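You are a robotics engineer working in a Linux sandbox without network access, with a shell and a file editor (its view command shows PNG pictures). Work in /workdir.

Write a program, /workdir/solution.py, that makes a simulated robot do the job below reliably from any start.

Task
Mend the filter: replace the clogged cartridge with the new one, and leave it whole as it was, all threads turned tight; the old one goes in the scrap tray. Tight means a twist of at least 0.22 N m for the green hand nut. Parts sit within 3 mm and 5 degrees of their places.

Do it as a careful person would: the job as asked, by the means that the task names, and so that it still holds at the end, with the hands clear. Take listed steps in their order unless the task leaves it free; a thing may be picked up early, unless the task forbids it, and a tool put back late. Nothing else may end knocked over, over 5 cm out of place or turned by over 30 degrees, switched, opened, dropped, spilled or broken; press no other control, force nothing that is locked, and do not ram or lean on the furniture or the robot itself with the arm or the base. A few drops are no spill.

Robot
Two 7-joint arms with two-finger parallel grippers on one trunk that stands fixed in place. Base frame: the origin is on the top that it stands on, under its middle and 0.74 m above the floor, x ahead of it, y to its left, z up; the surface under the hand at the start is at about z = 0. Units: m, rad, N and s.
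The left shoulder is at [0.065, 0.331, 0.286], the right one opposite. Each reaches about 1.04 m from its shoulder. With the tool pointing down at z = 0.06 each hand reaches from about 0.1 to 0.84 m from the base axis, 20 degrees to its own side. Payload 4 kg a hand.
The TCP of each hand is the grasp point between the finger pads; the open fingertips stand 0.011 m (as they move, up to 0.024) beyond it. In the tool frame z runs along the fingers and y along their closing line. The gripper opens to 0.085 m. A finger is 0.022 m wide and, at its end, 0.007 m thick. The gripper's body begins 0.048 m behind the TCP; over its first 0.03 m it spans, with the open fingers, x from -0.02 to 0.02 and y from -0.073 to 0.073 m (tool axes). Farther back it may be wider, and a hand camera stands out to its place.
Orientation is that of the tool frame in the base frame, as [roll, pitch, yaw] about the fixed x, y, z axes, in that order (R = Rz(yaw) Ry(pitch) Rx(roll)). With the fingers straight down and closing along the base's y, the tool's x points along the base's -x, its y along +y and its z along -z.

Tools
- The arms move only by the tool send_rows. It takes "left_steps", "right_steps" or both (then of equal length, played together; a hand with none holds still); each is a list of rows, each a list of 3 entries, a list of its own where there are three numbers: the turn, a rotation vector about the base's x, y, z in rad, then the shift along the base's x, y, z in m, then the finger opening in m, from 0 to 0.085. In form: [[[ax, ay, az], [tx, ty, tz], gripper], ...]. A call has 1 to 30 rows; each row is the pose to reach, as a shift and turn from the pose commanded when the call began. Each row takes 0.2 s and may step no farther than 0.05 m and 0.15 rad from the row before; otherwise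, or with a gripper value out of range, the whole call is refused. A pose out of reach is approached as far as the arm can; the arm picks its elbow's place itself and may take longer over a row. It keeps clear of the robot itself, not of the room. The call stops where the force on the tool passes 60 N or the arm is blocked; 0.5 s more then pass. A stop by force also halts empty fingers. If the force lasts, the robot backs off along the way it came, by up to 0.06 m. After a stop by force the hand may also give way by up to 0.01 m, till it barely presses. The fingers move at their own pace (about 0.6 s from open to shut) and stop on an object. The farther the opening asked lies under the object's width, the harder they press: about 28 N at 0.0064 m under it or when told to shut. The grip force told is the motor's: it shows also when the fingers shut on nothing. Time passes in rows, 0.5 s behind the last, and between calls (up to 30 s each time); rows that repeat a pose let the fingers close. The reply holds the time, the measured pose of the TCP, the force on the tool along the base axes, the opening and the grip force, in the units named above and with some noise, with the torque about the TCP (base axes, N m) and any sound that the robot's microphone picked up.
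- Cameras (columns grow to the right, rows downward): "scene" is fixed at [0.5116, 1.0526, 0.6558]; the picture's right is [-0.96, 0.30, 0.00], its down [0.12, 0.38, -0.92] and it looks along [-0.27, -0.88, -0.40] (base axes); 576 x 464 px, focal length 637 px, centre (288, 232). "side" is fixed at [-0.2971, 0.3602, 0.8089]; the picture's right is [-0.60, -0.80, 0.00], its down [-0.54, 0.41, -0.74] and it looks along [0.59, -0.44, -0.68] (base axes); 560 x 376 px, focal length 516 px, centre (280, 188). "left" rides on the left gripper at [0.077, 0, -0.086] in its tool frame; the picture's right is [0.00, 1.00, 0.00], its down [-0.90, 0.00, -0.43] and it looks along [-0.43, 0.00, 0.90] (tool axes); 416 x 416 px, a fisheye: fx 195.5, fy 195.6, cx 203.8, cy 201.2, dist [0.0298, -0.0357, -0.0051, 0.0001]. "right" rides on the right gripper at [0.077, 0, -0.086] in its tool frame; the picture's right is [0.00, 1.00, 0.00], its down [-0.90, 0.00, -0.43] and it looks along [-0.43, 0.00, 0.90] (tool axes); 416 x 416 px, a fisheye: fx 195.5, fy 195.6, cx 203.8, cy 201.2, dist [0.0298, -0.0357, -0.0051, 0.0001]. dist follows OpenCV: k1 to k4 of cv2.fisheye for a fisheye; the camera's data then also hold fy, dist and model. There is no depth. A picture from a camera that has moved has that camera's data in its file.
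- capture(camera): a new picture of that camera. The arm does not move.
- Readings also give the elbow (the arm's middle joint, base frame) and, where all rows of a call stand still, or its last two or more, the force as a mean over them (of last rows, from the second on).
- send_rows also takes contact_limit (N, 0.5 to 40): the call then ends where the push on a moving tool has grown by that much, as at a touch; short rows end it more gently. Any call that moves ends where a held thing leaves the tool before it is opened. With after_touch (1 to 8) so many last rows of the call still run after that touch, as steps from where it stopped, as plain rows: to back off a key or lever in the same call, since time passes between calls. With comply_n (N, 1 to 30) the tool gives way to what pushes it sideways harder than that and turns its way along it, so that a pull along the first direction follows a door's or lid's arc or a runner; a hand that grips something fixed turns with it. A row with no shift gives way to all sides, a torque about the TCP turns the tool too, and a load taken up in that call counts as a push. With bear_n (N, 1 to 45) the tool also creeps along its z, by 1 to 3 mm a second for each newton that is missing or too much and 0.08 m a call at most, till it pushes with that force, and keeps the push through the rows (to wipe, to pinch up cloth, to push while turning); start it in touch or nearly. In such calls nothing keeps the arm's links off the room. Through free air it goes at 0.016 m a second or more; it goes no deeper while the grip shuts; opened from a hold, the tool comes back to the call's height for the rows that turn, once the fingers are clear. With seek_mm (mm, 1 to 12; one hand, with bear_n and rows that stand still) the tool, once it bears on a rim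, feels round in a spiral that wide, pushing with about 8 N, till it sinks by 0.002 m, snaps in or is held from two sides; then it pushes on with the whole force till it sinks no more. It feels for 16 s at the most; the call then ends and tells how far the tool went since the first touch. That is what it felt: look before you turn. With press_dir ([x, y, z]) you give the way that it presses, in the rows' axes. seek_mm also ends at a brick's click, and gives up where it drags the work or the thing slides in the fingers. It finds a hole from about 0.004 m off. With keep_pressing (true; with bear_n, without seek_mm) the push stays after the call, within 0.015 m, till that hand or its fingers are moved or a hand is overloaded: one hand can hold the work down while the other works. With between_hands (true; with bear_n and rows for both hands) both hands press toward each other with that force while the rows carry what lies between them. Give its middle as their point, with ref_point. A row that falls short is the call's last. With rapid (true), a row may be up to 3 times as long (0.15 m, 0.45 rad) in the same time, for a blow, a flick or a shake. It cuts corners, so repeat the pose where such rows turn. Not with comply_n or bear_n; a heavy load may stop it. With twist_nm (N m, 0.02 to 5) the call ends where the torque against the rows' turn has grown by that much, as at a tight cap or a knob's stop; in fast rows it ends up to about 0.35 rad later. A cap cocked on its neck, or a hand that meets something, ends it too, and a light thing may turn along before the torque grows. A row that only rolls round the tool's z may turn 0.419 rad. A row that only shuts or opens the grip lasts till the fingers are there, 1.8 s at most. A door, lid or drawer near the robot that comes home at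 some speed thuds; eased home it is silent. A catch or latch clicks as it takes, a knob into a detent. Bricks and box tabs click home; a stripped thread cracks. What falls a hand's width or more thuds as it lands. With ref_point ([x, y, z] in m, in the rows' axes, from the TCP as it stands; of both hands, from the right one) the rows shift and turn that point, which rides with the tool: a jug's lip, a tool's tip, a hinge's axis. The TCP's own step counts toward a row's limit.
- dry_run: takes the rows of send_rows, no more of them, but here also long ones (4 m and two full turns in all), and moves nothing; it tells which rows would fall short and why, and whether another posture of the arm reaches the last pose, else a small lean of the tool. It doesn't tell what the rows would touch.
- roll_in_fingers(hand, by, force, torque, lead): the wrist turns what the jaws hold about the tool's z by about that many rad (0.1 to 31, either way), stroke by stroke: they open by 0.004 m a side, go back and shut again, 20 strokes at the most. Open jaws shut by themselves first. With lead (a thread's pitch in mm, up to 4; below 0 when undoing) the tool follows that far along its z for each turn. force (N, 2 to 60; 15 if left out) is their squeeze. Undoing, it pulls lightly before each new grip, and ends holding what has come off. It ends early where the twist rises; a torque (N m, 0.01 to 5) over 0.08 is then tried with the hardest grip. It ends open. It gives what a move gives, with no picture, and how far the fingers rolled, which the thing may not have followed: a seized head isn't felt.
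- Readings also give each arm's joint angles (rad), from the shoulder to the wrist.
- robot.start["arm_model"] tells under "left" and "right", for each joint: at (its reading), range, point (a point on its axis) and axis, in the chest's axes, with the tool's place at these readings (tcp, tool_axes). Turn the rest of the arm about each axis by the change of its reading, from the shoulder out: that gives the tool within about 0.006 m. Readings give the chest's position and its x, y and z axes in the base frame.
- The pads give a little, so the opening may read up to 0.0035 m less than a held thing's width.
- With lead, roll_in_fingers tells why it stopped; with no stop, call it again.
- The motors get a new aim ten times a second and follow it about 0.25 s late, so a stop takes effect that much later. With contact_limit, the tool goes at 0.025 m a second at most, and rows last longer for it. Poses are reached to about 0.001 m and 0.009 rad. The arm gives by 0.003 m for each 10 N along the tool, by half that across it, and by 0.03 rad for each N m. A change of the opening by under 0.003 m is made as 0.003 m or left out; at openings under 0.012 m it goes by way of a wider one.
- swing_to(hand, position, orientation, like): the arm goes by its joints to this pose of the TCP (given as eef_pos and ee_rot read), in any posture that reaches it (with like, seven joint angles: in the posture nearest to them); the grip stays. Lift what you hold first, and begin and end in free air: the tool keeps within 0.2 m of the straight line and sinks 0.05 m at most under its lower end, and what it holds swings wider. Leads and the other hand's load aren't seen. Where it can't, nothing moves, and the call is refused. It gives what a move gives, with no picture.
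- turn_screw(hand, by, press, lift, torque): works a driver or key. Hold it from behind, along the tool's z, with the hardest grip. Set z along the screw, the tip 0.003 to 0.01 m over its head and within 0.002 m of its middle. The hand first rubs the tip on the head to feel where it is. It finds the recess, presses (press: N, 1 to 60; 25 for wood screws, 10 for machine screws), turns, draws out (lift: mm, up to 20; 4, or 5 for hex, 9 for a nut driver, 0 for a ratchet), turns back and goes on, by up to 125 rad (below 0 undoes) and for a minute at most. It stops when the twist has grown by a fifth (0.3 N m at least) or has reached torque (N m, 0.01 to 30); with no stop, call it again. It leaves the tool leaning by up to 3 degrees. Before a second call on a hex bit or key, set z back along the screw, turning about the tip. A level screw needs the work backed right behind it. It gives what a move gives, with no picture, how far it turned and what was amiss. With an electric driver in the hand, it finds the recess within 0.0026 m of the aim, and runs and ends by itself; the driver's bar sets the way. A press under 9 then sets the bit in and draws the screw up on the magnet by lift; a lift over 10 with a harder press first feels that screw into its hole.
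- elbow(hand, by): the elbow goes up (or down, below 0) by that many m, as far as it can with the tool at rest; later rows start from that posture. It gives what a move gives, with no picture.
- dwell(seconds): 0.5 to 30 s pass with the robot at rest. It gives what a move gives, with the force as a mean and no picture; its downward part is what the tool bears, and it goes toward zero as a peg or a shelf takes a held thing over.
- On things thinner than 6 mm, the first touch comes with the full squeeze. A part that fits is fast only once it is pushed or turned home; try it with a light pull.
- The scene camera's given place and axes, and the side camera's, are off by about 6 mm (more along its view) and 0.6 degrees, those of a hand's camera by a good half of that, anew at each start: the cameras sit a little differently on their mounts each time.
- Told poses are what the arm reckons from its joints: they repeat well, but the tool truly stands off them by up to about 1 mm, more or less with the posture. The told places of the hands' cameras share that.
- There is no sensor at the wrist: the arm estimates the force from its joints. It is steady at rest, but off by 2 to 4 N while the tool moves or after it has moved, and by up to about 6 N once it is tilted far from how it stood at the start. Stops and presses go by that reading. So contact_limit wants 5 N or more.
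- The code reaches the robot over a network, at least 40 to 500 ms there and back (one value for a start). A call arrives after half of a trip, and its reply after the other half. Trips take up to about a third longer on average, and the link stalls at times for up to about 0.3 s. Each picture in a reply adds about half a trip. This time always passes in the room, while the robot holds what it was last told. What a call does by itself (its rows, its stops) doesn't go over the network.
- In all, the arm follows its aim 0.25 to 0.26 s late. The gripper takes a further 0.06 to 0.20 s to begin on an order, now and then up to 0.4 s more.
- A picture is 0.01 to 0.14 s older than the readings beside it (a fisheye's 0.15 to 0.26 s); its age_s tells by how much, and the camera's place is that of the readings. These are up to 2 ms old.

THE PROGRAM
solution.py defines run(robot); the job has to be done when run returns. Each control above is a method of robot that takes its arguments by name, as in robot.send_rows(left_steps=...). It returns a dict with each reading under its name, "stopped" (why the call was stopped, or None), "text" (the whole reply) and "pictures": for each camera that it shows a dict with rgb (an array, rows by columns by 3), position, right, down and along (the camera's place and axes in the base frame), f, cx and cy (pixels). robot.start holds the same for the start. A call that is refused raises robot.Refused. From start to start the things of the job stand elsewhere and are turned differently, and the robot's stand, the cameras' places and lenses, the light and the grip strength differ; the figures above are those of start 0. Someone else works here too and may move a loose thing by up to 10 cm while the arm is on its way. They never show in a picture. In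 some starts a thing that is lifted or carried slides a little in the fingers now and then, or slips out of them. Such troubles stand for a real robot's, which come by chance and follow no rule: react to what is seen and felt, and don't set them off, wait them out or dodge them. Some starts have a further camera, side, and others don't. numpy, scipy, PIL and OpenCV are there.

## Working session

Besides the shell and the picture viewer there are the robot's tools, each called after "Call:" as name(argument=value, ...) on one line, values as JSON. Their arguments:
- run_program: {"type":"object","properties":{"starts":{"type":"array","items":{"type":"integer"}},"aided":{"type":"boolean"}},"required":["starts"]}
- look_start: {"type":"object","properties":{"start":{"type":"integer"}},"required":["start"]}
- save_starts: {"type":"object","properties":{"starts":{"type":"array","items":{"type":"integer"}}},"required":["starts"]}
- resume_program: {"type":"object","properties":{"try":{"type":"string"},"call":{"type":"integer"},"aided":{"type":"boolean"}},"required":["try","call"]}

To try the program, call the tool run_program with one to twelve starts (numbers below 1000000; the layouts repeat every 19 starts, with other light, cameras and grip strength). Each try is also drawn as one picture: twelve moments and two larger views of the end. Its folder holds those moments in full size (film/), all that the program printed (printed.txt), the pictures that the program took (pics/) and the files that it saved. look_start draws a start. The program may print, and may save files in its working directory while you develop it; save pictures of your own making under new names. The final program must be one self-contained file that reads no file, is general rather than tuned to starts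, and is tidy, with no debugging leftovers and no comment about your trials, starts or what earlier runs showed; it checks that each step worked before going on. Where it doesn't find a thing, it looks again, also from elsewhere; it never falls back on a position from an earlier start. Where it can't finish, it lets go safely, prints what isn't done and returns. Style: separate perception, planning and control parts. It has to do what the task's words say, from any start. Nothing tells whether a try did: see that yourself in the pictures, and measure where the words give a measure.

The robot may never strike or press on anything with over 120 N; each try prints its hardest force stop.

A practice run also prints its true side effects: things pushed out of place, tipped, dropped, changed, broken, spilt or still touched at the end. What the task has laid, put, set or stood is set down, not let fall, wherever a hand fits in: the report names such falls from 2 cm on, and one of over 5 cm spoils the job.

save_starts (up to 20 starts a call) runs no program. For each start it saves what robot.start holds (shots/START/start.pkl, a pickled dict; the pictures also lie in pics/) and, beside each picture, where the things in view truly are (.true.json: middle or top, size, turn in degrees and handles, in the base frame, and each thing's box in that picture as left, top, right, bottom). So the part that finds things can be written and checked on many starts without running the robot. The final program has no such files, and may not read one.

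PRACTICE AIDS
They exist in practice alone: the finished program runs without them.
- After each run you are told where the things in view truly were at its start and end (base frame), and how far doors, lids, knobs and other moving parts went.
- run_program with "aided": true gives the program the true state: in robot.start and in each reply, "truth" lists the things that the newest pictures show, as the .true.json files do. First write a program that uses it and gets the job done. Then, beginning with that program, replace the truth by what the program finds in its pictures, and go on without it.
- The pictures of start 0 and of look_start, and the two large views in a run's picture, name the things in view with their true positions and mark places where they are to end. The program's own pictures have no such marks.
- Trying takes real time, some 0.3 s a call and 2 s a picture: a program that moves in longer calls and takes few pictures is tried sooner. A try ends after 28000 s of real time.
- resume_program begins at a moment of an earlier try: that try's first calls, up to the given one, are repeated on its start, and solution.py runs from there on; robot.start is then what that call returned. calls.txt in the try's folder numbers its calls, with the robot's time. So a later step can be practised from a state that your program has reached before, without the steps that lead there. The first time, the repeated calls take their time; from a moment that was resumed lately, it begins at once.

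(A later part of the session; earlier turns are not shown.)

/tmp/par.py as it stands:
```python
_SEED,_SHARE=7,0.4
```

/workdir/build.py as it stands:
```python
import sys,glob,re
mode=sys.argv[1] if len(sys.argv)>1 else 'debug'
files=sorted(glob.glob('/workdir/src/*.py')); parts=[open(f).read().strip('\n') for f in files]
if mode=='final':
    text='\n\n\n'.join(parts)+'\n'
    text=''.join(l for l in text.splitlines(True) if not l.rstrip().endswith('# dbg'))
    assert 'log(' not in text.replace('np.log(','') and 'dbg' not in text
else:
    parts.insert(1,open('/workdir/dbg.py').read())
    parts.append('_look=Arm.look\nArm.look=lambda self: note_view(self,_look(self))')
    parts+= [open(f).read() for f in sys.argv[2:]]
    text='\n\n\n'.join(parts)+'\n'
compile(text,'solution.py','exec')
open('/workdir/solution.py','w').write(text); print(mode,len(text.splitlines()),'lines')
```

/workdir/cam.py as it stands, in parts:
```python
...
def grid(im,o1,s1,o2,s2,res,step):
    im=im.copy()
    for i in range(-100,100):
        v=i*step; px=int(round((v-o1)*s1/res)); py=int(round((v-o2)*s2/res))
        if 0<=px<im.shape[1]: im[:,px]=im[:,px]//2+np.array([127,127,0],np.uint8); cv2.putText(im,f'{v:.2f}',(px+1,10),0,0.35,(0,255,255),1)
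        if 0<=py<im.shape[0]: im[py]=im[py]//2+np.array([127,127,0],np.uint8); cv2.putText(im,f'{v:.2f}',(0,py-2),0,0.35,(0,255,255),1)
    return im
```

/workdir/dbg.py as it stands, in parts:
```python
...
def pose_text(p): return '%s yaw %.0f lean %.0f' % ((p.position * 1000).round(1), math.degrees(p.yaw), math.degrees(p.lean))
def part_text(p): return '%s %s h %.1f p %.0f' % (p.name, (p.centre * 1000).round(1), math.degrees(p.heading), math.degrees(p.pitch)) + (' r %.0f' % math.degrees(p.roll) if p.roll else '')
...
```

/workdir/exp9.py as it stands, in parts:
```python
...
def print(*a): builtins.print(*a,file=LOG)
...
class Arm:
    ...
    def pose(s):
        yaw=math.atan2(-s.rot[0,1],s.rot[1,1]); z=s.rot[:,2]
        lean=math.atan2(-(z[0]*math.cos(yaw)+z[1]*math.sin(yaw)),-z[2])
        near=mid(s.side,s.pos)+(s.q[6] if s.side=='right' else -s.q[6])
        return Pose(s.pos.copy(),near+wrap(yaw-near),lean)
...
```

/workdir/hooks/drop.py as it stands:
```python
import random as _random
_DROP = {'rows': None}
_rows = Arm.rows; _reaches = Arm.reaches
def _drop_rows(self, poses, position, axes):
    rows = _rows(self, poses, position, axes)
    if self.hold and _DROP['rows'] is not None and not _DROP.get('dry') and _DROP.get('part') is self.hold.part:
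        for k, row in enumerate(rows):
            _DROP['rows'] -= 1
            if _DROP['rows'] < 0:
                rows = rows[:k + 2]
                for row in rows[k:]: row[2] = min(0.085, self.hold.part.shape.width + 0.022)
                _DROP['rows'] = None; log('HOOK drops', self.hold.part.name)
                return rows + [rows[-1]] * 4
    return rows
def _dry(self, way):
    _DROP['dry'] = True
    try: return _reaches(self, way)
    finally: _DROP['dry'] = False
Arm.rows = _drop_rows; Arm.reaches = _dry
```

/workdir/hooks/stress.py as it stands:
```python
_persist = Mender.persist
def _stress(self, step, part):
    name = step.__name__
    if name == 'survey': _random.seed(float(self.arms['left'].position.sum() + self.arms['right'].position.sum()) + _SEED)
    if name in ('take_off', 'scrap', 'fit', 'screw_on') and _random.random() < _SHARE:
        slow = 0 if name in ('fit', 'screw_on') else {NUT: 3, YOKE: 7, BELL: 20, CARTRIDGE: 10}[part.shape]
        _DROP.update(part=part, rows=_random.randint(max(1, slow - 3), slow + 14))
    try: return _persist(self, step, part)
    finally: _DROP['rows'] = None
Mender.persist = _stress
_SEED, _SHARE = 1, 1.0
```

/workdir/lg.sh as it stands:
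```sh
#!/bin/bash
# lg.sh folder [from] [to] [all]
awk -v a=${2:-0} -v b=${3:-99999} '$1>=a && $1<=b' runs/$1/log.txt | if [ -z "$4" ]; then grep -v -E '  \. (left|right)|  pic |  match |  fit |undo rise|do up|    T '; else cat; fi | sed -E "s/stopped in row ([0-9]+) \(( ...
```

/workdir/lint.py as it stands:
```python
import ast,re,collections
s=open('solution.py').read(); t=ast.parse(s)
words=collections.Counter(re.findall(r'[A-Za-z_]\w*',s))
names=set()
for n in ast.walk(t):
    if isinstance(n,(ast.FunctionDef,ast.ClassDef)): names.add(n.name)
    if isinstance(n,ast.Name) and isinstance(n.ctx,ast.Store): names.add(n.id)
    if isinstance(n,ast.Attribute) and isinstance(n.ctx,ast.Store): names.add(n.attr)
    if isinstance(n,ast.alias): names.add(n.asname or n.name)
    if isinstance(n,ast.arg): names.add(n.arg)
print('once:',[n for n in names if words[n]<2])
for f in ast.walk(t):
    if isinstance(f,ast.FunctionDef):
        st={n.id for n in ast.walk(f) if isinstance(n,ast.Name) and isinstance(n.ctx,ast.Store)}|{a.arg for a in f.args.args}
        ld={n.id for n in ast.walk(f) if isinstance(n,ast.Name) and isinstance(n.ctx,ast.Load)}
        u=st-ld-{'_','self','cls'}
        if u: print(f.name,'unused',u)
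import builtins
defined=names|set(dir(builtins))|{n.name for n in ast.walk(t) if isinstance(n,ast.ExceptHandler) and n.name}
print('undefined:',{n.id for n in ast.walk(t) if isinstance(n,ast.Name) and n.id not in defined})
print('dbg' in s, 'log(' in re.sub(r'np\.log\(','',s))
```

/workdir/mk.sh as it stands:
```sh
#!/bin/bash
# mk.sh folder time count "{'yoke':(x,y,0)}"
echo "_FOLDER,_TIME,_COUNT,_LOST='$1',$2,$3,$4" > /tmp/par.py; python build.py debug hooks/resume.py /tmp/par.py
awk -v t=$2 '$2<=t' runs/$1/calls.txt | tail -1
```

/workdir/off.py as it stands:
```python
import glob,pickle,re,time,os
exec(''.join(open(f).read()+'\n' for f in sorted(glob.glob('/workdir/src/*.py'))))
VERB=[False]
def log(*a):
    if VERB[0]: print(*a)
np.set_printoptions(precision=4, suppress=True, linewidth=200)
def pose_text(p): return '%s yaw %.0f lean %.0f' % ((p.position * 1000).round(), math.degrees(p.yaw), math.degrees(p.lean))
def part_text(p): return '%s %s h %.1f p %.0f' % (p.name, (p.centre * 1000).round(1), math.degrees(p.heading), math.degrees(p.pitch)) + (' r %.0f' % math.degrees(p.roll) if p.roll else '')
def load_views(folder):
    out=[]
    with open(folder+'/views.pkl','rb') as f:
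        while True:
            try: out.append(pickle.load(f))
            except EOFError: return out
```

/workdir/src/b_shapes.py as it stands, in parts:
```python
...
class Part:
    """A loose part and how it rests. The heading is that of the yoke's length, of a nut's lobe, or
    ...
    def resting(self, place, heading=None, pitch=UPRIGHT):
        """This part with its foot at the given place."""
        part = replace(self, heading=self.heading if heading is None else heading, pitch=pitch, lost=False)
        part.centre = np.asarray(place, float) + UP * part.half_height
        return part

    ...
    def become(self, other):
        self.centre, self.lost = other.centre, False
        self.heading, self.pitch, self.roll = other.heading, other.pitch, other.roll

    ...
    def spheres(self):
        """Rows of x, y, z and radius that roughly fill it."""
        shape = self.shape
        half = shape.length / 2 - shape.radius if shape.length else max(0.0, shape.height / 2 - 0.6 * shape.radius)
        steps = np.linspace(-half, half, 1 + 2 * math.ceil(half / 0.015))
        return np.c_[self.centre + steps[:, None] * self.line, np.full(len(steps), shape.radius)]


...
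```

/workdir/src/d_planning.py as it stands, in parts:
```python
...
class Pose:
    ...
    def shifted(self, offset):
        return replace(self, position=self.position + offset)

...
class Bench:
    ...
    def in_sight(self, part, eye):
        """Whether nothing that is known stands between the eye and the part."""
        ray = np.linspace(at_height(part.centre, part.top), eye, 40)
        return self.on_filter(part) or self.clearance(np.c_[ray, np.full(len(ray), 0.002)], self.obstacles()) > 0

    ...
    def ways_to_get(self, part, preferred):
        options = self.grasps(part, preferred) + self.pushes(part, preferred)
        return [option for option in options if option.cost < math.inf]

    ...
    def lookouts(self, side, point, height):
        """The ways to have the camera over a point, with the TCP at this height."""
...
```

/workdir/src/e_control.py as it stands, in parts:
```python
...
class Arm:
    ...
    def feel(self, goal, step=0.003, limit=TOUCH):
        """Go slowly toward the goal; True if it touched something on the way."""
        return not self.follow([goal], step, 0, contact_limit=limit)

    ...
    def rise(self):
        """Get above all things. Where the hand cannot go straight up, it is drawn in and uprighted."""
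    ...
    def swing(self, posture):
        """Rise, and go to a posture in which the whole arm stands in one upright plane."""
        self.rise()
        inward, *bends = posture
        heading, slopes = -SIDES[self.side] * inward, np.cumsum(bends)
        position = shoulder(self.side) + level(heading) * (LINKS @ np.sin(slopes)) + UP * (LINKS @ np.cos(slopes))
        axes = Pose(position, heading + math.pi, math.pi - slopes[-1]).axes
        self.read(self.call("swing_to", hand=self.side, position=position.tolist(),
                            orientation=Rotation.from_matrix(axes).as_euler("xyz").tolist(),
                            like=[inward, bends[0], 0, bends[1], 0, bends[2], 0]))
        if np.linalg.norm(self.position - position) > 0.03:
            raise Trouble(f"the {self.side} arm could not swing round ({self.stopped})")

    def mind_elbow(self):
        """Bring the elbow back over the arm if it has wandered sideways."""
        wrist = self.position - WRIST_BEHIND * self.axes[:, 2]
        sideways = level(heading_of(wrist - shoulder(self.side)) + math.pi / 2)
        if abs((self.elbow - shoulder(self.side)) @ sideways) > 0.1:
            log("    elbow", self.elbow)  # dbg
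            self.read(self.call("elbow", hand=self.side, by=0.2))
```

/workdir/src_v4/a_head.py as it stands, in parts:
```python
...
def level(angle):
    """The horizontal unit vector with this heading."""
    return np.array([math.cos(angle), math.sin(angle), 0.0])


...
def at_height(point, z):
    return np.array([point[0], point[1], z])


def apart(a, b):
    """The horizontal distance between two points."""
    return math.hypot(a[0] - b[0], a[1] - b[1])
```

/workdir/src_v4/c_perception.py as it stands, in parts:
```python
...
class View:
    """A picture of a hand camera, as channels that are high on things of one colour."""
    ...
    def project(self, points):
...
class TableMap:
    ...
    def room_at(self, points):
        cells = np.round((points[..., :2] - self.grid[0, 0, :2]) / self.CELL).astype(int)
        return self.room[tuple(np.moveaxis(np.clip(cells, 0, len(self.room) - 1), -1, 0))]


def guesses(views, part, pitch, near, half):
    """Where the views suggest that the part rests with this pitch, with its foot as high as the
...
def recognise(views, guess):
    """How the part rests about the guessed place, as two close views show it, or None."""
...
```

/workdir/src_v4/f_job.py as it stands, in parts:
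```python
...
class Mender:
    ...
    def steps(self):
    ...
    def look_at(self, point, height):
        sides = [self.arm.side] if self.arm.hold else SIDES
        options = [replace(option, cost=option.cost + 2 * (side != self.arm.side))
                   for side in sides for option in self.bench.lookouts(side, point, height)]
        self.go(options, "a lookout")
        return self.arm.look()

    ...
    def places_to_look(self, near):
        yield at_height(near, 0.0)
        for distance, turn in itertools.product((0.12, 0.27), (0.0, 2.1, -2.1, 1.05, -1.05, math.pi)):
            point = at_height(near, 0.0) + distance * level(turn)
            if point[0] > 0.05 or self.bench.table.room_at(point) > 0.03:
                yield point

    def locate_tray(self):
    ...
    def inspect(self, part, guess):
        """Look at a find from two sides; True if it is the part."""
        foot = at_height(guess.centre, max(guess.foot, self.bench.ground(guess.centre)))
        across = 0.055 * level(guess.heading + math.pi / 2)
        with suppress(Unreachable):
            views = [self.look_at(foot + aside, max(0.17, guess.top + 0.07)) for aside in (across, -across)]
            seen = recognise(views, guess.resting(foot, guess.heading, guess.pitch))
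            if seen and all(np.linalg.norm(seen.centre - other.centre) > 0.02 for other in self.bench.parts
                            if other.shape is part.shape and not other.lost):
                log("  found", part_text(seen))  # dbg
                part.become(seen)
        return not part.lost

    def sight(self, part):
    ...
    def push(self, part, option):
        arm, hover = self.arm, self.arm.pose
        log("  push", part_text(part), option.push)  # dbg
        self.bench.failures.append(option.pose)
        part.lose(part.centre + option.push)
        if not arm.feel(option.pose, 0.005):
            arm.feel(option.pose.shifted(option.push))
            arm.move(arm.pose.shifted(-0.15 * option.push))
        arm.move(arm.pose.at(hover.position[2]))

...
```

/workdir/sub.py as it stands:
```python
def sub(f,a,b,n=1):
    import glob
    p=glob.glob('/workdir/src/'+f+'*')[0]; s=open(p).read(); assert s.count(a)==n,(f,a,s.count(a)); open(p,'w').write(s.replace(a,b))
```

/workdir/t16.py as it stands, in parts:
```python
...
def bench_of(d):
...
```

```bash
cd /workdir && W=130 ./lg.sh 029_start25 250 560 | grep -v -E 'afresh|dry' | head -60; grep 'T green' runs/029_start25/log.txt | tail -4
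```

```text
 381.6   go a free spot left cost 0.68 [327.8  -2.   26.5] yaw 135 lean -0 3
 384.2 HOOK drops left nut
 387.5 TROUBLE the left nut slipped out of the fingers
 389.8   go a lookout left cost 0.01 [233.6 114.8 300. ] yaw 120 lean 0 3
 393.7   guess 0.96 left nut [ 374.2 -113.8   15.2] h 90.0 p 90
 393.7   go a lookout left cost 0.00 [280.6 -47.2 170. ] yaw 120 lean 0 3
 399.0   go a lookout left cost 0.02 [362.5 -75.4 170. ] yaw 150 lean 0 3
 402.9       recognise 0.90 left nut [ 377.6 -123.3   13. ] h -22.2 p 0
 402.9   guess 0.75 left nut [148.2 -43.8  15.2] h 48.0 p 90
 402.9   go a lookout left cost 0.35 [107.2  70.  170. ] yaw 90 lean 0 3
 408.3   go a lookout left cost 0.07 [189.   -3.6 170. ] yaw 90 lean 0 3
 412.1       recognise 0.44 left nut [154.2 -53.6  15.2] h 97.3 p 90
 412.1   go a lookout left cost 0.01 [325.5  86.6 300. ] yaw 150 lean 0 3
 418.9   go a lookout left cost 0.03 [144.9 190.2 300. ] yaw 150 lean 0 3
 424.6   guess 0.80 left nut [207.6 -34.2  15.2] h 42.0 p 90
 424.6   go a lookout left cost 0.04 [104.1  45.1 170. ] yaw 150 lean 0 3
 429.6   go a lookout left cost 0.04 [205.8  -8.5 170. ] yaw 120 lean 0 3
 433.6       recognise 0.40 left nut [212.5 -46.1  15.2] h 98.3 p 90
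 433.6   guess 0.61 left nut [ 173.6 -186.2   15.2] h 84.0 p 90
 433.6   go a lookout left cost 0.01 [ 118.8 -103.5  170. ] yaw 90 lean 0 3
 439.2   go a lookout left cost 0.01 [ 189.7 -125.3  170. ] yaw 120 lean 0 3
 440.8     elbow [0.201  0.1721 0.649 ]
 445.6       recognise 0.29 left nut [ 165.  -190.9   19.2] h 97.5 p 90
 445.6   go a lookout left cost 0.01 [173.   11.2 300. ] yaw 120 lean 0 3
 451.4   guess 0.96 left nut [ 367.6 -121.4   15.2] h 0.0 p 90
 451.4   go a lookout left cost 0.01 [329.    0.2 170. ] yaw 120 lean 0 3
 457.3   go a lookout left cost 0.00 [ 329.  -109.8  170. ] yaw 120 lean 0 3
 461.1       recognise 0.92 left nut [ 377.7 -123.4   13. ] h 9.7 p 0
 461.1   go a lookout left cost 0.00 [265.2 190.7 300. ] yaw 150 lean 0 3
 466.6   guess 0.80 left nut [ 115.9 -105.7   15.2] h 36.0 p 90
 466.6   go a lookout left cost 0.06 [150.2 -22.6 170. ] yaw 30 lean 0 3
 475.1   go a lookout left cost 0.01 [148.1 -73.2 170. ] yaw 90 lean 0 3
 479.8       recognise 0.36 left nut [ 130.3 -106.3   15.2] h 187.7 p 90
 479.8   guess 0.57 left nut [ 217.9 -179.7   15.2] h 78.0 p 90
 479.8   go a lookout left cost 0.01 [164.  -91.3 170. ] yaw 90 lean 0 3
 485.0   go a lookout left cost 0.01 [ 233.1 -124.5  170. ] yaw 120 lean 0 3
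 488.9       recognise 0.26 left nut [ 222.7 -184.4   19.2] h 97.0 p 90
 488.9   go a lookout left cost 0.01 [293.3  10.7 300. ] yaw 120 lean 0 3
 494.7   guess 0.62 left nut [ 159.9 -181.9   15.2] h 48.0 p 90
 494.7   go a lookout left cost 0.01 [118.9 -68.1 170. ] yaw 90 lean 0 3
 500.7   go a lookout left cost 0.01 [ 200.7 -141.7  170. ] yaw 90 lean 0 3
 504.5       recognise 0.29 left nut [ 168.  -190.3   19.2] h 94.9 p 90
 504.5   go a lookout left cost 0.01 [113.6 114.8 300. ] yaw 120 lean 0 3
 511.2   guess 0.66 left nut [244.2 -71.8  15.2] h 48.0 p 90
 511.2   go a lookout left cost 0.07 [126.3 -35.1 170. ] yaw 180 lean 0 3
 517.8   go a lookout left cost 0.00 [246.5 -42.  170. ] yaw 120 lean 0 3
 522.5       recognise 0.32 left nut [240.5 -61.   19.2] h 276.1 p 90
 522.5   guess 0.60 left nut [194.2 -39.8  13. ] h 0.0 p 0
 522.5   go a lookout left cost 0.08 [117.2  15.1 170. ] yaw 180 lean 0 3
 529.4   go a lookout left cost 0.05 [194.1 -17.8 170. ] yaw 90 lean 0 3
 535.0       recognise 0.36 left nut [203.5 -46.7  15.2] h 96.7 p 90
 535.0   go a lookout left cost 0.51 [503.8 -18.5 300. ] yaw 240 lean 0 3
 545.5   guess 0.97 left nut [ 384.2 -117.8   15.2] h 24.0 p 90
 545.5   go a lookout left cost 0.01 [323.2  -0.9 170. ] yaw 120 lean 0 3
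 554.7   go a lookout left cost 0.00 [ 368.  -101.4  170. ] yaw 120 lean 0 3
 558.5       recognise 0.94 left nut [ 377.8 -123.2   13. ] h 87.4 p 0
 558.5   guess 0.81 left nut [248.2 -95.8  15.2] h 66.0 p 90
 558.5   go a lookout left cost 0.07 [121.  -73.5 170. ] yaw 180 lean 0 3
 380.4         T green hand nut [0.189, 0.126, 0.176] yaw 63.0 tilt 1
 381.6         T green hand nut [0.189, 0.125, 0.191] yaw 63.0 tilt 1
 384.2         T green hand nut [0.189, 0.126, 0.22] yaw 63.0 tilt 1
 387.5         T green hand nut [0.43, -0.406, 0.015] yaw -102.0 tilt 90
```

```bash
cd /workdir && W=150 ./lg.sh 029_start37 690 765 | head -24; grep 'T filter bell' runs/029_start37/log.txt | tail -3; grep ' pic ' runs/029_start37/log.txt | tail -3; cat sv.py | head -12
```

```text
 702.5     dry left hand would fall short: row 16 (row 16: the arm would meet the robot's body; short by 0.028 m and 0.0 rad; another posture of the a
 702.5     dry left hand would fall short: row 15 (row 15: the arm would meet the robot's body; short by 0.029 m and 0.0 rad; no clear posture reaches
 702.5     dry left hand would fall short: row 16 (row 16: the arm would meet the other arm; short by 0.034 m and 0.0 rad; no clear posture reaches th
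 702.5   go the bell left cost 8.57 [  64.3 -105.7   42.1] yaw 72 lean -23 3
 708.1   push bell [ 91.1 -22.   27.2] h 252.2 p 90 [0.0207 0.0648 0.    ]
 714.0   go a lookout left cost 0.01 [111.8 119.7 300. ] yaw 90 lean 0 4
 718.4   guess 0.83 bell [ 89.4 -21.7  27.2] h 78.0 p 90
 718.4   go a lookout left cost 0.97 [112.5 123.2 170. ] yaw 60 lean 0 3
 722.9   go a lookout left cost 0.13 [104.7 -99.8 170. ] yaw 240 lean 0 3
 731.1       recognise 0.74 bell [ 91.1 -18.2  29.5] h 252.9 p 90
 731.1   found bell [ 91.1 -18.2  29.5] h 252.9 p 90
 731.1     dry left hand would fall short: row 20 (row 20: the arm would meet the robot's body; short by 0.026 m and 0.0 rad; no clear posture reaches
 731.1     afresh
 743.9     dry left hand would fall short: row 16 (row 16: the arm would meet the robot's body; short by 0.026 m and 0.0 rad; no clear posture reaches
 743.9     dry left hand would fall short: row 16 (row 16: the arm would meet the other arm; short by 0.021 m and 0.0 rad; no clear posture reaches th
 743.9     dry left hand would fall short: row 14 (row 14: the arm would meet the robot's body; short by 0.023 m and 0.0 rad; no clear posture reaches
 743.9 TROUBLE no hand gets to the bell
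 746.0     dry left hand would fall short: row 15 (row 15: the arm would meet the robot's body; short by 0.026 m and 0.0 rad; no clear posture reaches
 746.0     afresh
 748.1     dry left hand would fall short: row 16 (row 16: the arm would meet the robot's body; short by 0.026 m and 0.0 rad; no clear posture reaches
 748.1     dry left hand would fall short: row 16 (row 16: the arm would meet the other arm; short by 0.021 m and 0.0 rad; no clear posture reaches th
 748.1     dry left hand would fall short: row 14 (row 14: the arm would meet the robot's body; short by 0.022 m and 0.0 rad; no clear posture reaches
 748.1 TROUBLE no hand gets to the bell
 750.1     dry left hand would fall short: row 16 (row 16: the arm would meet the robot's body; short by 0.026 m and 0.0 rad; no clear posture reaches
 669.4         T filter bell [0.084, -0.032, 0.028] yaw -17.0 tilt 90
 670.6         T filter bell [0.088, -0.033, 0.028] yaw -17.0 tilt 90
 712.7         T filter bell [0.088, -0.03, 0.027] yaw -16.0 tilt 90
 718.4         pic 54
 722.9         pic 55
 731.1         pic 56
# sv.py folder cols size n1 n2 ...   (show saved views by number)
from off import *
import sys
R={r['n']:r for r in load_views('runs/'+sys.argv[1])}; cols=int(sys.argv[2]); h=int(sys.argv[3]); ims=[]
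for n in sys.argv[4:]:
    im=cv2.resize(R[int(n)]['picture']['rgb'][...,::-1],(h,h),interpolation=cv2.INTER_CUBIC); cv2.putText(im,n,(4,16),0,0.6,(0,255,255),1); ims.append(im)
while len(ims)%cols: ims.append(ims[0]*0)
cv2.imwrite('v/a.png',np.vstack([np.hstack(ims[i:i+cols]) for i in range(0,len(ims),cols)]))
```

```bash
cd /workdir && grep ' pic ' runs/029_start25/log.txt | awk '$1>385 && $1<620' | tr -s ' ' | tr '\n' ';'; python sv.py 029_start37 3 416 54 55 56; cp v/a.png v/b.png; python sv.py 029_start25 3 416 19 24 38; python - <<'E'
import cv2,numpy as np
cv2.imwrite('v/a.png',np.vstack([cv2.imread(f'v/{x}.png') for x in 'ba']))
E
```

```text
 393.7 pic 19; 399.0 pic 20; 402.9 pic 21; 408.3 pic 22; 412.1 pic 23; 418.9 pic 24; 424.6 pic 25; 429.6 pic 26; 433.6 pic 27; 439.2 pic 28; 445.6 pic 29; 451.4 pic 30; 457.3 pic 31; 461.1 pic 32; 466.6 pic 33; 475.1 pic 34; 479.8 pic 35; 485.0 pic 36; 488.9 pic 37; 494.7 pic 38; 500.7 pic 39; 504.5 pic 40; 511.2 pic 41; 517.8 pic 42; 522.5 pic 43; 529.4 pic 44; 535.0 pic 45; 545.5 pic 46; 554.7 pic 47; 558.5 pic 48; 564.1 pic 49; 568.9 pic 50; 576.4 pic 51; 586.6 pic 52; 593.8 pic 53; 597.8 pic 54; 604.9 pic 55; 608.7 pic 56; 616.0 pic 57;
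```

View /workdir/v/a.png

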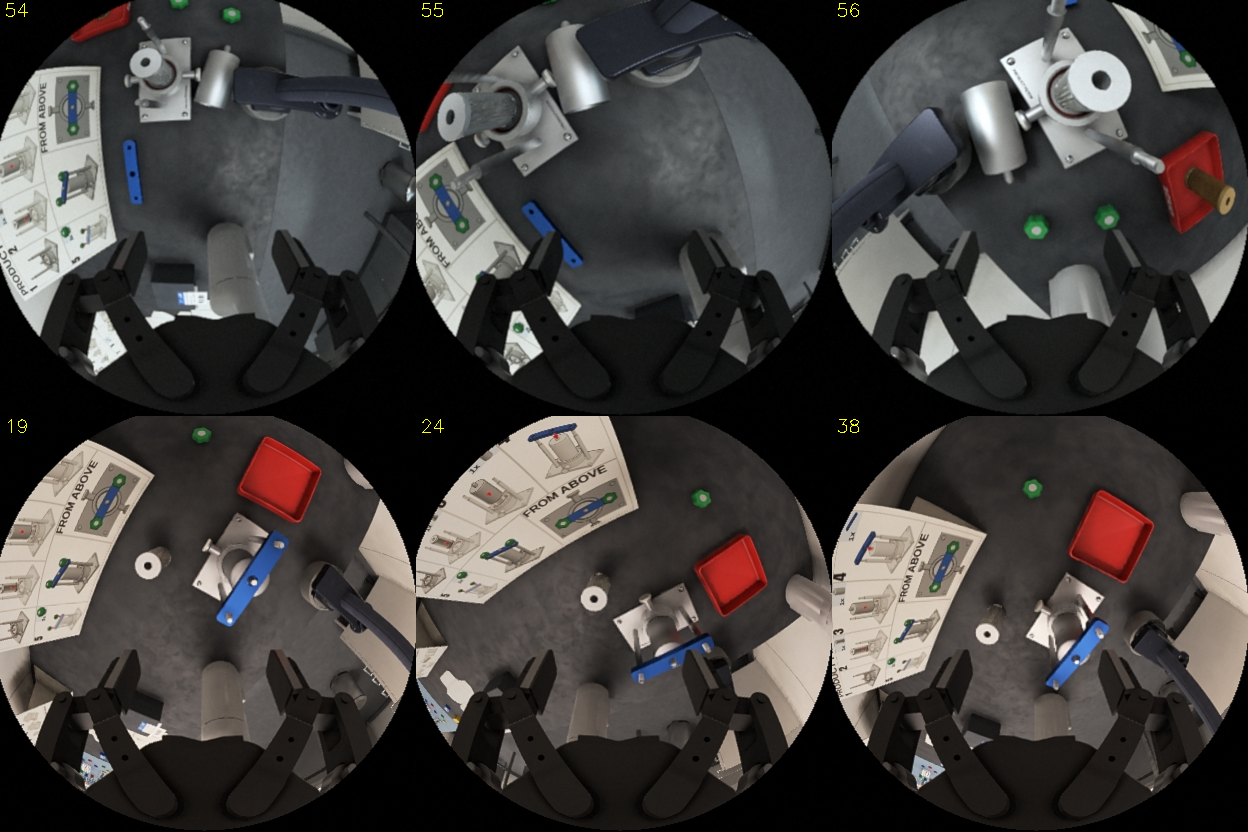

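```bash
cd /workdir && W=250 ./lg.sh 029_start37 703 714.5 all | grep -v pic; W=170 ./lg.sh 029_start19 0 2000 | grep -B8 -A4 'refused' | cut -c1-170;  grep -B3 'refused' runs/029_start19/log.txt | cut -c1-200
```

```text
 703.7         . left [351.4 188.5 480.4] yaw 154 lean 0 gap 85.3 gf 0.0 F [0.1, -1.9, -0.8] tw 0.090 elb [0.08 0.32 0.71] q7 0.007  
 708.1         . left [  64.4 -105.   135.5] yaw 72 lean -23 gap 0.0 gf 29.0 F [1.5, -1.3, 0.9] tw 0.260 elb [0.11 0.04 0.58] q7 0.007  
 708.1   push bell [ 91.1 -22.   27.2] h 252.2 p 90 [0.0207 0.0648 0.    ]
 712.7         . left [  64.3 -105.9   48.9] yaw 72 lean -23 gap 0.0 gf 29.1 F [-0.1, -0.5, -0.2] tw 0.130 elb [ 0.11 -0.    0.54] q7 -0.028 TOUCH
 712.7         T filter bell [0.088, -0.03, 0.027] yaw -16.0 tilt 90
 714.0         . left [  64.2 -105.7  136.1] yaw 72 lean -23 gap 0.0 gf 29.2 F [0.5, -1.1, -0.9] tw 0.100 elb [0.11 0.04 0.58] q7 0.012  
 714.0   go a lookout left cost 0.01 [111.8 119.7 300. ] yaw 90 lean 0 4
 950.6     dry left hand would fall short: row 8, 9, 10, 11, 12, 13 (row 8: the arm would meet the robot's body; short by 0.024 m and 0.035 rad; another posture of the ar
 950.6     dry left hand would fall short: row 6, 7, 8, 9, 10, 11, 12, 13 (row 6: joint 6, 7 at its end (1 is at the shoulder); short by 0.022 m and 0.087 rad; another po
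 950.6     dry left hand would fall short: row 8, 9, 10, 11, 12, 13 (row 8: the arm would meet the robot's body; short by 0.024 m and 0.07 rad; another posture of the arm
 950.6     dry left hand would fall short: row 10, 11, 12, 13, 14, 15, 16, 17, 18, 19 (row 10: the arm would meet the robot's body; short by 0.016 m and 0.14 rad; another
 950.6     dry left hand would fall short: row 11, 12, 13, 14, 15, 16, 17, 18, 19, 20, 21 (row 11: the arm would meet the robot's body; short by 0.02 m and 0.175 rad; ano
 950.6     dry left hand would fall short: row 11, 12, 13, 14, 15, 16, 17, 18, 19, 20, 21, 22 (row 11: the arm would meet the robot's body; short by 0.014 m and 0.157 rad
 950.6     dry left hand would fall short: row 11, 12, 13, 14, 15, 16, 17, 18, 19, 20, 21, 22, 23 (row 11: the arm would meet the robot's body; short by 0.009 m and 0.105
 950.6     afresh
 957.0 TROUBLE the left arm refused a move: it found no way there; nothing moved
 957.0   go a free spot left cost 0.77 [318.3  -4.9  26.4] yaw 90 lean -0 3
 959.4     elbow [-0.0099 -0.0062  0.53  ]
 971.6   lower short -0.5 TOUCH
 974.3   sight left nut [318.3  -4.6  13. ] h 270.1 p 0 -> left nut [318.1  -5.1  13. ] h 22.0 p 0
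 955.6         T green hand nut [0.326, -0.121, 0.228] yaw -53.0 tilt 0
 957.0         . left [280.3 -46.7 330.4] yaw 166 lean -0 gap 34.8 gf 36.8 F [1.6, -0.5, 0.5] tw -0.060 elb [-0.01 -0.    0.53] q7 -3.018  
 957.0         T green hand nut [0.281, -0.047, 0.318] yaw -53.0 tilt 0
 957.0 TROUBLE the left arm refused a move: it found no way there; nothing moved
```

```bash
cd /workdir && W=150 ./lg.sh 029_start25 558 680 | grep -E 'lookout .* 300\.|guess|TROUBLE|dry|recog' | cut -c1-120 | head -30; cat > t28.py <<'E'
from t16 import *
import warnings; warnings.simplefilter('ignore')
d='runs/029_start25'; b=bench_of(d); R=load_views(d); print(b.width)
P=np.array([0.43,-0.406,0.015]); nut=Part('nut',NUT,'green',P,math.radians(-102),LYING)
for r in R:
    if 385<r['clock']<700 and r['position'][2]>0.29:
        v=View(r['picture'],r['mount']); uv=v.project(P)
        if 0<uv[0]<416 and 0<uv[1]<416:
            g=guesses([v],nut,LYING,at_height(P,0),0.03)
            print(r['n'],r['clock'],uv.round(),[(round(s,2),part_text(p),b.in_sight(p,v.eye)) for s,p in g])
b.parts=[nut]; O=sorted(b.ways_to_get(nut,None),key=lambda o:o.cost); print(len(O),[(o.side,round(o.cost,1),pose_text(o.pose)) for o in O[:2]])
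for s in SIDES: print(s,[min(o.cost for o in b.lookouts(s,P+[0,a,0],0.17)) for a in (0.055,-0.055)])
E
python t28.py
```

```text
 558.5       recognise 0.94 left nut [ 377.8 -123.2   13. ] h 87.4 p 0
 558.5   guess 0.81 left nut [248.2 -95.8  15.2] h 66.0 p 90
 568.9       recognise 0.22 left nut [255.2 -88.9  19.2] h 188.4 p 90
 568.9   go a lookout left cost 1.17 [212.7 414.7 300. ] yaw 60 lean 0 3
 576.4   go a lookout left cost 0.01 [ 135.8 -107.9  300. ] yaw 90 lean 0 4
 586.6   guess 0.62 left nut [173.9 -74.9  15.2] h 120.0 p 90
 597.8       recognise 0.36 left nut [158.9 -70.5  19.2] h -82.5 p 90
 597.8   guess 0.62 left nut [ 183.9 -172.9   15.2] h 0.0 p 90
 608.7       recognise 0.25 left nut [ 168.6 -185.8   33.2] h 95.3 p 90
 608.7   go a lookout left cost 0.01 [329.5 282.3 300. ] yaw 180 lean 0 3
 616.0   go a lookout left cost 0.00 [ 367.9 -119.4  300. ] yaw 120 lean 0 3
 622.4   guess 1.00 left nut [ 436.5 -408.    15.2] h 168.0 p 90
 622.4   guess 0.87 left nut [ 382.5 -132.    15.2] h 114.0 p 90
 631.6       recognise 0.89 left nut [ 377.6 -123.4   13. ] h -26.3 p 0
 631.6 TROUBLE the left nut is not to be seen
 634.9   go a lookout left cost 0.01 [233.6 114.8 300. ] yaw 120 lean 0 3
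 638.6   guess 0.96 left nut [ 376.2 -113.8   15.2] h 90.0 p 90
 648.2       recognise 0.89 left nut [ 377.5 -123.4   13. ] h -19.3 p 0
 648.2   guess 0.74 left nut [148.2 -41.8  15.2] h 42.0 p 90
 658.6       recognise 0.25 left nut [145.8 -50.2  34.6] h 99.2 p 90
 658.6   go a lookout left cost 0.01 [325.5  86.6 300. ] yaw 150 lean 0 3
 665.2   guess 0.60 left nut [ 178.2 -185.8   15.2] h 78.0 p 90
 675.5       recognise 0.40 left nut [ 174.6 -188.9   19.2] h 96.3 p 90
 675.5   go a lookout left cost 0.03 [144.9 190.2 300. ] yaw 150 lean 0 3
{'left': np.float64(0.7186), 'right': 0.425}
46 545.5 [248. 284.] [(0.99, 'nut [ 434.  -406.    15.2] h 12.0 p 90', np.True_)]
58 622.4 [251.  22.] [(1.0, 'nut [ 436.  -408.    15.2] h 168.0 p 90', np.True_)]
29 [('right', np.float64(4.9), '[ 431. -399.   26.] yaw 258 lean -46'), ('left', np.float64(4.9), '[ 432. -397.   23.] yaw 78 lean 57')]
left [np.float64(0.9257274552462099), inf]
right [np.float64(0.9945741294116175), inf]
```

```bash
cd /workdir && PYTHONPATH=. python - <<'E'
from sub import sub
sub('b','''        return np.c_[self.centre + steps[:, None] * self.line, np.full(len(steps), shape.radius)]
''','''        body = np.c_[self.centre + steps[:, None] * self.line, np.full(len(steps), shape.radius)]
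        tip = self.centre + (shape.height / 2 + shape.pin - PIN_RADIUS) * self.axis
        return np.r_[body, [[*tip, PIN_RADIUS]]] if shape.pin else body
''')
sub('f','''        yield at_height(near, 0.0)
        for distance, turn in itertools.product((0.12, 0.27), (0.0, 2.1, -2.1, 1.05, -1.05, math.pi)):
            point = at_height(near, 0.0) + distance * level(turn)
            if point[0] > 0.05 or self.bench.table.room_at(point) > 0.03:
                yield point
''','''        """The given place, others round about it, and then the rest of the table."""
        table, points = self.bench.table, [at_height(near, 0.0)]
        for distance, turn in itertools.product((0.12, 0.27), (0.0, 2.1, -2.1, 1.05, -1.05, math.pi)):
            point = points[0] + distance * level(turn)
            if point[0] > 0.05 or table.room_at(point) > 0.03:
                points.append(point)
        for point in sorted(table.grid[table.room > 0.05][::11], key=lambda point: apart(point, near)):
            if point[0] > 0.05 and all(apart(point, other) > 0.2 for other in points):
                points.append(point)
        return points
''')
sub('f','''        across = 0.055 * level(guess.heading + math.pi / 2)
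        with suppress(Unreachable):
            views = [self.look_at(foot + aside, max(0.17, guess.top + 0.07)) for aside in (across, -across)]
            seen = recognise(views, guess.resting(foot, guess.heading, guess.pitch))
            if seen and all(np.linalg.norm(seen.centre - other.centre) > 0.02 for other in self.bench.parts
                            if other.shape is part.shape and not other.lost):
                log("  found", part_text(seen))  # dbg
                part.become(seen)
        return not part.lost
''','''        views = []
        for turn in (math.pi / 2, -math.pi / 2, 0.0, math.pi):
            with suppress(Unreachable):
                if len(views) < 2:
                    views.append(self.look_at(foot + 0.055 * level(guess.heading + turn), max(0.17, guess.top + 0.07)))
        seen = recognise(views, guess.resting(foot, guess.heading, guess.pitch)) if len(views) == 2 else None
        if seen and all(np.linalg.norm(seen.centre - other.centre) > 0.02 for other in self.bench.parts
                        if other.shape is part.shape and not other.lost):
            log("  found", part_text(seen))  # dbg
            part.become(seen)
        return not part.lost
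''')
sub('f','''            arm.feel(option.pose.shifted(option.push))
''','''            arm.feel(option.pose.shifted(option.push), limit=10.0)
''')
sub('e','''        self.rise()
        inward, *bends = posture
''','''        self.rise()
        self.mind_elbow()
        inward, *bends = posture
''')
E
grep -n 'spheres()' src/*.py | cut -c1-170; grep -n -E 'TROUBLE the (bell|left nut) slip' runs/029_start37/log.txt runs/029_start25/log.txt; W=120 ./lg.sh 029_start37 668 702 | grep -v dry; ./mk.sh 029_start37 673 1 "{'bell':(0.1,-0.03,0)}"
```

```text
src/d_planning.py:128:        spheres = part.spheres()
src/d_planning.py:160:    palm, spheres = grasp.place(hand_spheres(WIDEST)[:6]), part.spheres()
src/d_planning.py:221:                rows += [(x, y, radius, part.foot + 2 * part.half_height) for x, y, _, radius in part.spheres()]
src/d_planning.py:259:                and self.clearance(part.spheres(), self.obstacles(part)) > 0)
src/d_planning.py:319:        obstacles, spheres, options = self.obstacles(part), part.spheres(), []
src/d_planning.py:388:                free = free_round(option.rest.spheres())
runs/029_start37/log.txt:638: 669.4 TROUBLE the bell slipped out of the fingers
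runs/029_start25/log.txt:313: 387.5 TROUBLE the left nut slipped out of the fingers
 669.4 TROUBLE the bell slipped out of the fingers
 671.4   go a lookout left cost 0.01 [118.5 118.6 300. ] yaw 90 lean 0 3
 676.7   guess 0.79 bell [ 87.7 -25.6  27.2] h 72.0 p 90
 676.7   go a lookout left cost 0.96 [112.3 124.8 170. ] yaw 60 lean 0 3
 681.2   go a lookout left cost 0.13 [ 101.6 -109.3  170. ] yaw 240 lean 0 3
 689.4       recognise 0.76 bell [ 91.1 -22.   27.2] h 252.2 p 90
 689.4   found bell [ 91.1 -22.   27.2] h 252.2 p 90
 689.4     afresh
debug 1795 lines
383 672.3 s send_rows
```

Call:
resume_program(try="029_start37", call=383, aided=true)

```text
start 37: the program ran to its end; ended at 913 s after 138 calls; force stops 0; side effects: fh old was dropped, not set down; picture: runs/030_start37/film.png
truly, at the start (base frame, m): new cartridge middle [0.156, 0.149, 0.048], turned 70.0 degrees; filter bell middle [0.189, -0.03, 0.101], turned -90.0 degrees; clamp yoke middle [0.189, -0.03, 0.146], turned -90.0 degrees; green hand nut middle [0.189, 0.026, 0.165], turned -90.0 degrees; green hand nut middle [0.189, -0.086, 0.165], turned -90.0 degrees; scrap tray top [0.335, -0.237, 0.004], turned 93.0 degrees; filter leaflet middle [0.431, 0.127, 0.133], turned -93.0 degrees; scrap tray middle [0.335, -0.237, 0.018], turned -87.0 degrees
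truly, at the end (base frame, m): new cartridge middle [0.189, -0.031, 0.088], turned 61.0 degrees; filter bell middle [0.188, -0.03, 0.101], turned 40.0 degrees; clamp yoke middle [0.264, 0.16, 0.006], turned -90.0 degrees; green hand nut middle [0.063, -0.169, 0.013], turned 1.0 degrees; green hand nut middle [0.162, -0.209, 0.013], turned -45.0 degrees; clogged cartridge middle [0.338, -0.235, 0.052], turned -133.0 degrees; scrap tray top [0.335, -0.238, 0.004], turned 93.0 degrees
The filter is mended.
```

```bash
cd /workdir && grep -E 'STEP|HOOK|TROUBLE|found|T clogged| go the| go a free|lower' runs/029_start37/log.txt | sed -n '/STEP scrap/,/STEP fit the new/p' | cut -c1-130; W=130 ./lg.sh 030_start37 0 2000 | grep -E 'push|found|TROUBLE|go the|go a free|afresh' | cut -c1-120; ./mk.sh 029_start25 389.5 1 "{'left nut':(0.27,0.05,0)}"
```

```text
 483.9 STEP scrap the clogged cartridge
 483.9   go the clogged cartridge left cost 0.38 [188.2 -28.8 123. ] yaw 120 lean 0 3
 485.2         T clogged cartridge [0.189, -0.03, 0.088] yaw -90.0 tilt 0
 497.7         T clogged cartridge [0.189, -0.03, 0.138] yaw -90.0 tilt 0
 497.7   go the tray left cost 0.00 [ 337.2 -235.3   86.9] yaw 120 lean 0 4
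 499.1         T clogged cartridge [0.189, -0.029, 0.216] yaw -90.0 tilt 0
 499.1 HOOK drops clogged cartridge
 502.6         T clogged cartridge [0.36, -0.27, 0.042] yaw -163.0 tilt 66
 502.6 TROUBLE the clogged cartridge slipped out of the fingers
 515.0   found clogged cartridge [ 360.  -269.2   40.6] h 90.5 p 113
 515.0   go the clogged cartridge left cost 5.64 [ 360.  -269.2   45.6] yaw 105 lean 57 3
 526.5         T clogged cartridge [0.361, -0.266, 0.041] yaw -162.0 tilt 67
 527.5         T clogged cartridge [0.362, -0.266, 0.041] yaw -162.0 tilt 67
 528.9         T clogged cartridge [0.36, -0.269, 0.042] yaw -153.0 tilt 67
 528.9   go a free spot left cost 2.89 [283.   25.8  46.1] yaw 90 lean -56 3
 533.8         T clogged cartridge [0.359, -0.269, 0.184] yaw -153.0 tilt 67
 540.9         T clogged cartridge [0.283, 0.03, 0.179] yaw 151.0 tilt 180
 545.5         T clogged cartridge [0.284, 0.029, 0.079] yaw 151.0 tilt 180
 548.8         T clogged cartridge [0.283, 0.029, 0.048] yaw 151.0 tilt 180
 548.8   lower short -1.3 stopped in row 14 (left hand): the force on the tool changed by as much as was asked; the commanded pose
 552.3   go the clogged cartridge left cost 0.21 [282.9  30.9  83. ] yaw 45 lean 0 3
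 563.5         T clogged cartridge [0.283, 0.029, 0.048] yaw 152.0 tilt 180
 563.5   go the tray left cost 0.00 [ 337.7 -234.4   87.4] yaw 120 lean 0 3
 565.4         T clogged cartridge [0.283, 0.03, 0.192] yaw 152.0 tilt 180
 568.8         T clogged cartridge [0.337, -0.234, 0.181] yaw -133.0 tilt 180
 573.5         T clogged cartridge [0.338, -0.235, 0.082] yaw -133.0 tilt 180
 577.0         T clogged cartridge [0.338, -0.235, 0.052] yaw -133.0 tilt 180
 577.0   lower short -0.2 stopped in row 14 (left hand): the force on the tool changed by as much as was asked; the commanded pose
 579.9 STEP fit the new cartridge
 700.1   found bell [ 91.  -21.7  27.2] h 252.3 p 90
 700.1     afresh
 713.0   go the bell left cost 8.49 [  60.9 -115.9   42.1] yaw 72 lean -23 3
 718.8   push bell [ 91.  -21.7  27.2] h 252.3 p 90 [0.0207 0.0648 0.    ]
 744.3   found bell [105.9  36.5  27.2] h 255.3 p 90
 744.3   go the bell left cost 4.68 [112.3  60.7  27.2] yaw 90 lean 0 3
 755.6   go a free spot left cost 4.97 [ 210.2 -305.8   28.3] yaw -45 lean 0 3
 804.0   found bell [ 198.6 -287.2   27.2] h 135.6 p 90
 804.0   go the bell left cost 0.79 [ 198.6 -287.2   27.2] yaw 136 lean 34 3
 816.4   go a free spot left cost 4.62 [ 132.9 -263.6   49.5] yaw 225 lean -55 4
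 839.2   go the bell left cost 2.90 [ 131.6 -262.4   85. ] yaw 195 lean -17 3
 851.9   go a free spot left cost 2.63 [78.2 70.9 85.2] yaw 90 lean -17 3
 872.9   go the bell left cost 0.40 [77.1 71.2 85. ] yaw 240 lean 0 3
 888.0   go the filter left cost 0.92 [188.7 -29.4 125. ] yaw 135 lean -0 3
debug 1795 lines
193 388.9 s send_rows
```

Call:
resume_program(try="029_start25", call=193, aided=true)

```text
start 25: the program ran to its end; ended at 748 s after 224 calls; force stops 0; side effects: none; picture: runs/031_start25/film.png
truly, at the start (base frame, m): new cartridge middle [0.321, 0.136, 0.048], turned 69.0 degrees; filter bell middle [0.189, 0.07, 0.101], turned -90.0 degrees; clamp yoke middle [0.189, 0.07, 0.146], turned -90.0 degrees; green hand nut middle [0.189, 0.126, 0.165], turned -90.0 degrees; green hand nut middle [0.189, 0.014, 0.165], turned -90.0 degrees; scrap tray top [0.206, -0.124, 0.004], turned 97.0 degrees; filter leaflet middle [0.522, 0.199, 0.133], turned -94.0 degrees
truly, at the end (base frame, m): new cartridge middle [0.321, 0.136, 0.048], turned 69.0 degrees; filter bell middle [0.189, 0.07, 0.101], turned -90.0 degrees; clamp yoke middle [0.189, 0.07, 0.146], turned -90.0 degrees; green hand nut middle [0.338, 0.452, 0.015], turned 92.0 degrees; green hand nut middle [0.378, -0.122, 0.013], turned -45.0 degrees; scrap tray top [0.205, -0.124, 0.004], turned 97.0 degrees
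truly, parts that move: mailer right inner wall turns from 90 (shut) to 0 (open) degrees: 0 at the start, 0 to 0 on the way, 0 at the end; mailer right wall top turns from 90 (shut) to 0 (open) degrees: 0 at the start, 0 to 0 on the way, 0 at the end; mailer right back ear turns from 90 (shut) to 0 (open) degrees: 0 at the start, 0 to 0 on the way, 0 at the end; mailer right lid wing turns from 90 (shut) to 0 (open) degrees: 0 at the start, 0 to 0 on the way, 0 at the end; mailer right outer wall turns from 90 (shut) to 0 (open) degrees: -0 at the start, -0 to -0 on the way, -0 at the end; mailer right front ear turns from 90 (shut) to 0 (open) degrees: -0 at the start, -0 to -0 on the way, -0 at the end
The filter is mended.
```

```bash
cd /workdir && W=170 ./lg.sh 031_start25 0 2000 | grep -v -E 'lookout|recognise 0.[0-4]|guess 0.[5-8]' | tail -22 | cut -c1-150; grep 'T green' runs/031_start25/log.txt | tail -8
```

```text
 401.1   guess 0.96 left nut [ 376.  -114.    15.2] h 90.0 p 90
 410.9       recognise 0.92 left nut [ 377.6 -123.4   13. ] h -22.0 p 0
 462.5   guess 0.95 left nut [ 367.4 -121.6   15.2] h 0.0 p 90
 471.9       recognise 0.90 left nut [ 377.6 -123.4   13. ] h -7.1 p 0
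 628.6     dry left hand would fall short: row 18, 19, 20, 21, 22 (row 18: joint 6, 7 at its end (1 is at the shoulder); short by 0.002 m and 1.047 ra
 630.3     elbow [0.2502 0.1808 0.631 ]
 652.3     dry left hand would fall short: row 18, 19, 20, 21, 22 (row 18: the arm would meet the robot's body; short by 0.002 m and 1.134 rad; anothe
 663.8   guess 1.00 left nut [ 436.3 -408.2   15.2] h 168.0 p 90
 672.4       recognise 0.75 left nut [ 429.4 -407.3   15.2] h -9.6 p 90
 672.4   found left nut [ 429.4 -407.3   15.2] h -9.6 p 90
 672.4   go the left nut left cost 5.81 [ 428.7 -395.6   23.7] yaw 110 lean 57 3
 680.4       pose 0.80
 680.4   sight left nut [ 429.4 -407.3   15.2] h -9.6 p 90 -> left nut [ 430.1 -408.2   15.2] h -12.4 p 90
 686.9   in hand left nut [ 432.7 -407.4   15.2] h -12.4 p 90 -> None
 686.9   go a free spot left cost 1.64 [338.7 432.6  24.3] yaw 270 lean 57 3
 711.0   lower short -1.4 TOUCH
 719.4   guess 1.00 left nut [332.6 451.6  15.2] h 0.0 p 90
 722.5     elbow [-0.001   0.5599  0.6329]
 728.5     elbow [-0.013   0.5009  0.664 ]
 732.7       recognise 0.95 left nut [338.  451.   15.2] h 181.7 p 90
 732.7   found left nut [338.  451.   15.2] h 181.7 p 90
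 735.3     elbow [-0.0139  0.5591  0.6309]
 388.9         T green hand nut [0.43, -0.406, 0.015] yaw -102.0 tilt 90
 388.9         T green hand nut [0.378, -0.122, 0.013] yaw -45.0 tilt 0
 686.9         T green hand nut [0.435, -0.415, 0.016] yaw -71.0 tilt 90
 694.4         T green hand nut [0.436, -0.415, 0.153] yaw -71.0 tilt 90
 701.0         T green hand nut [0.362, 0.312, 0.155] yaw 65.0 tilt 90
 703.0         T green hand nut [0.337, 0.453, 0.147] yaw 92.0 tilt 90
 707.7         T green hand nut [0.339, 0.452, 0.047] yaw 92.0 tilt 90
 711.0         T green hand nut [0.338, 0.452, 0.015] yaw 92.0 tilt 90
```

```bash
cd /workdir && python build.py final && python lint.py && awk 'length>120{print FILENAME": "FNR": "length}' solution.py; cp solution.py final_v2.py; echo "_SEED,_SHARE=11,0.4" > /tmp/par.py; python build.py debug hooks/drop.py hooks/stress.py /tmp/par.py
```

```text
final 1705 lines
once: ['__add__', 'run']
match unused {'total'}
undefined: set()
False False
debug 1796 lines
```

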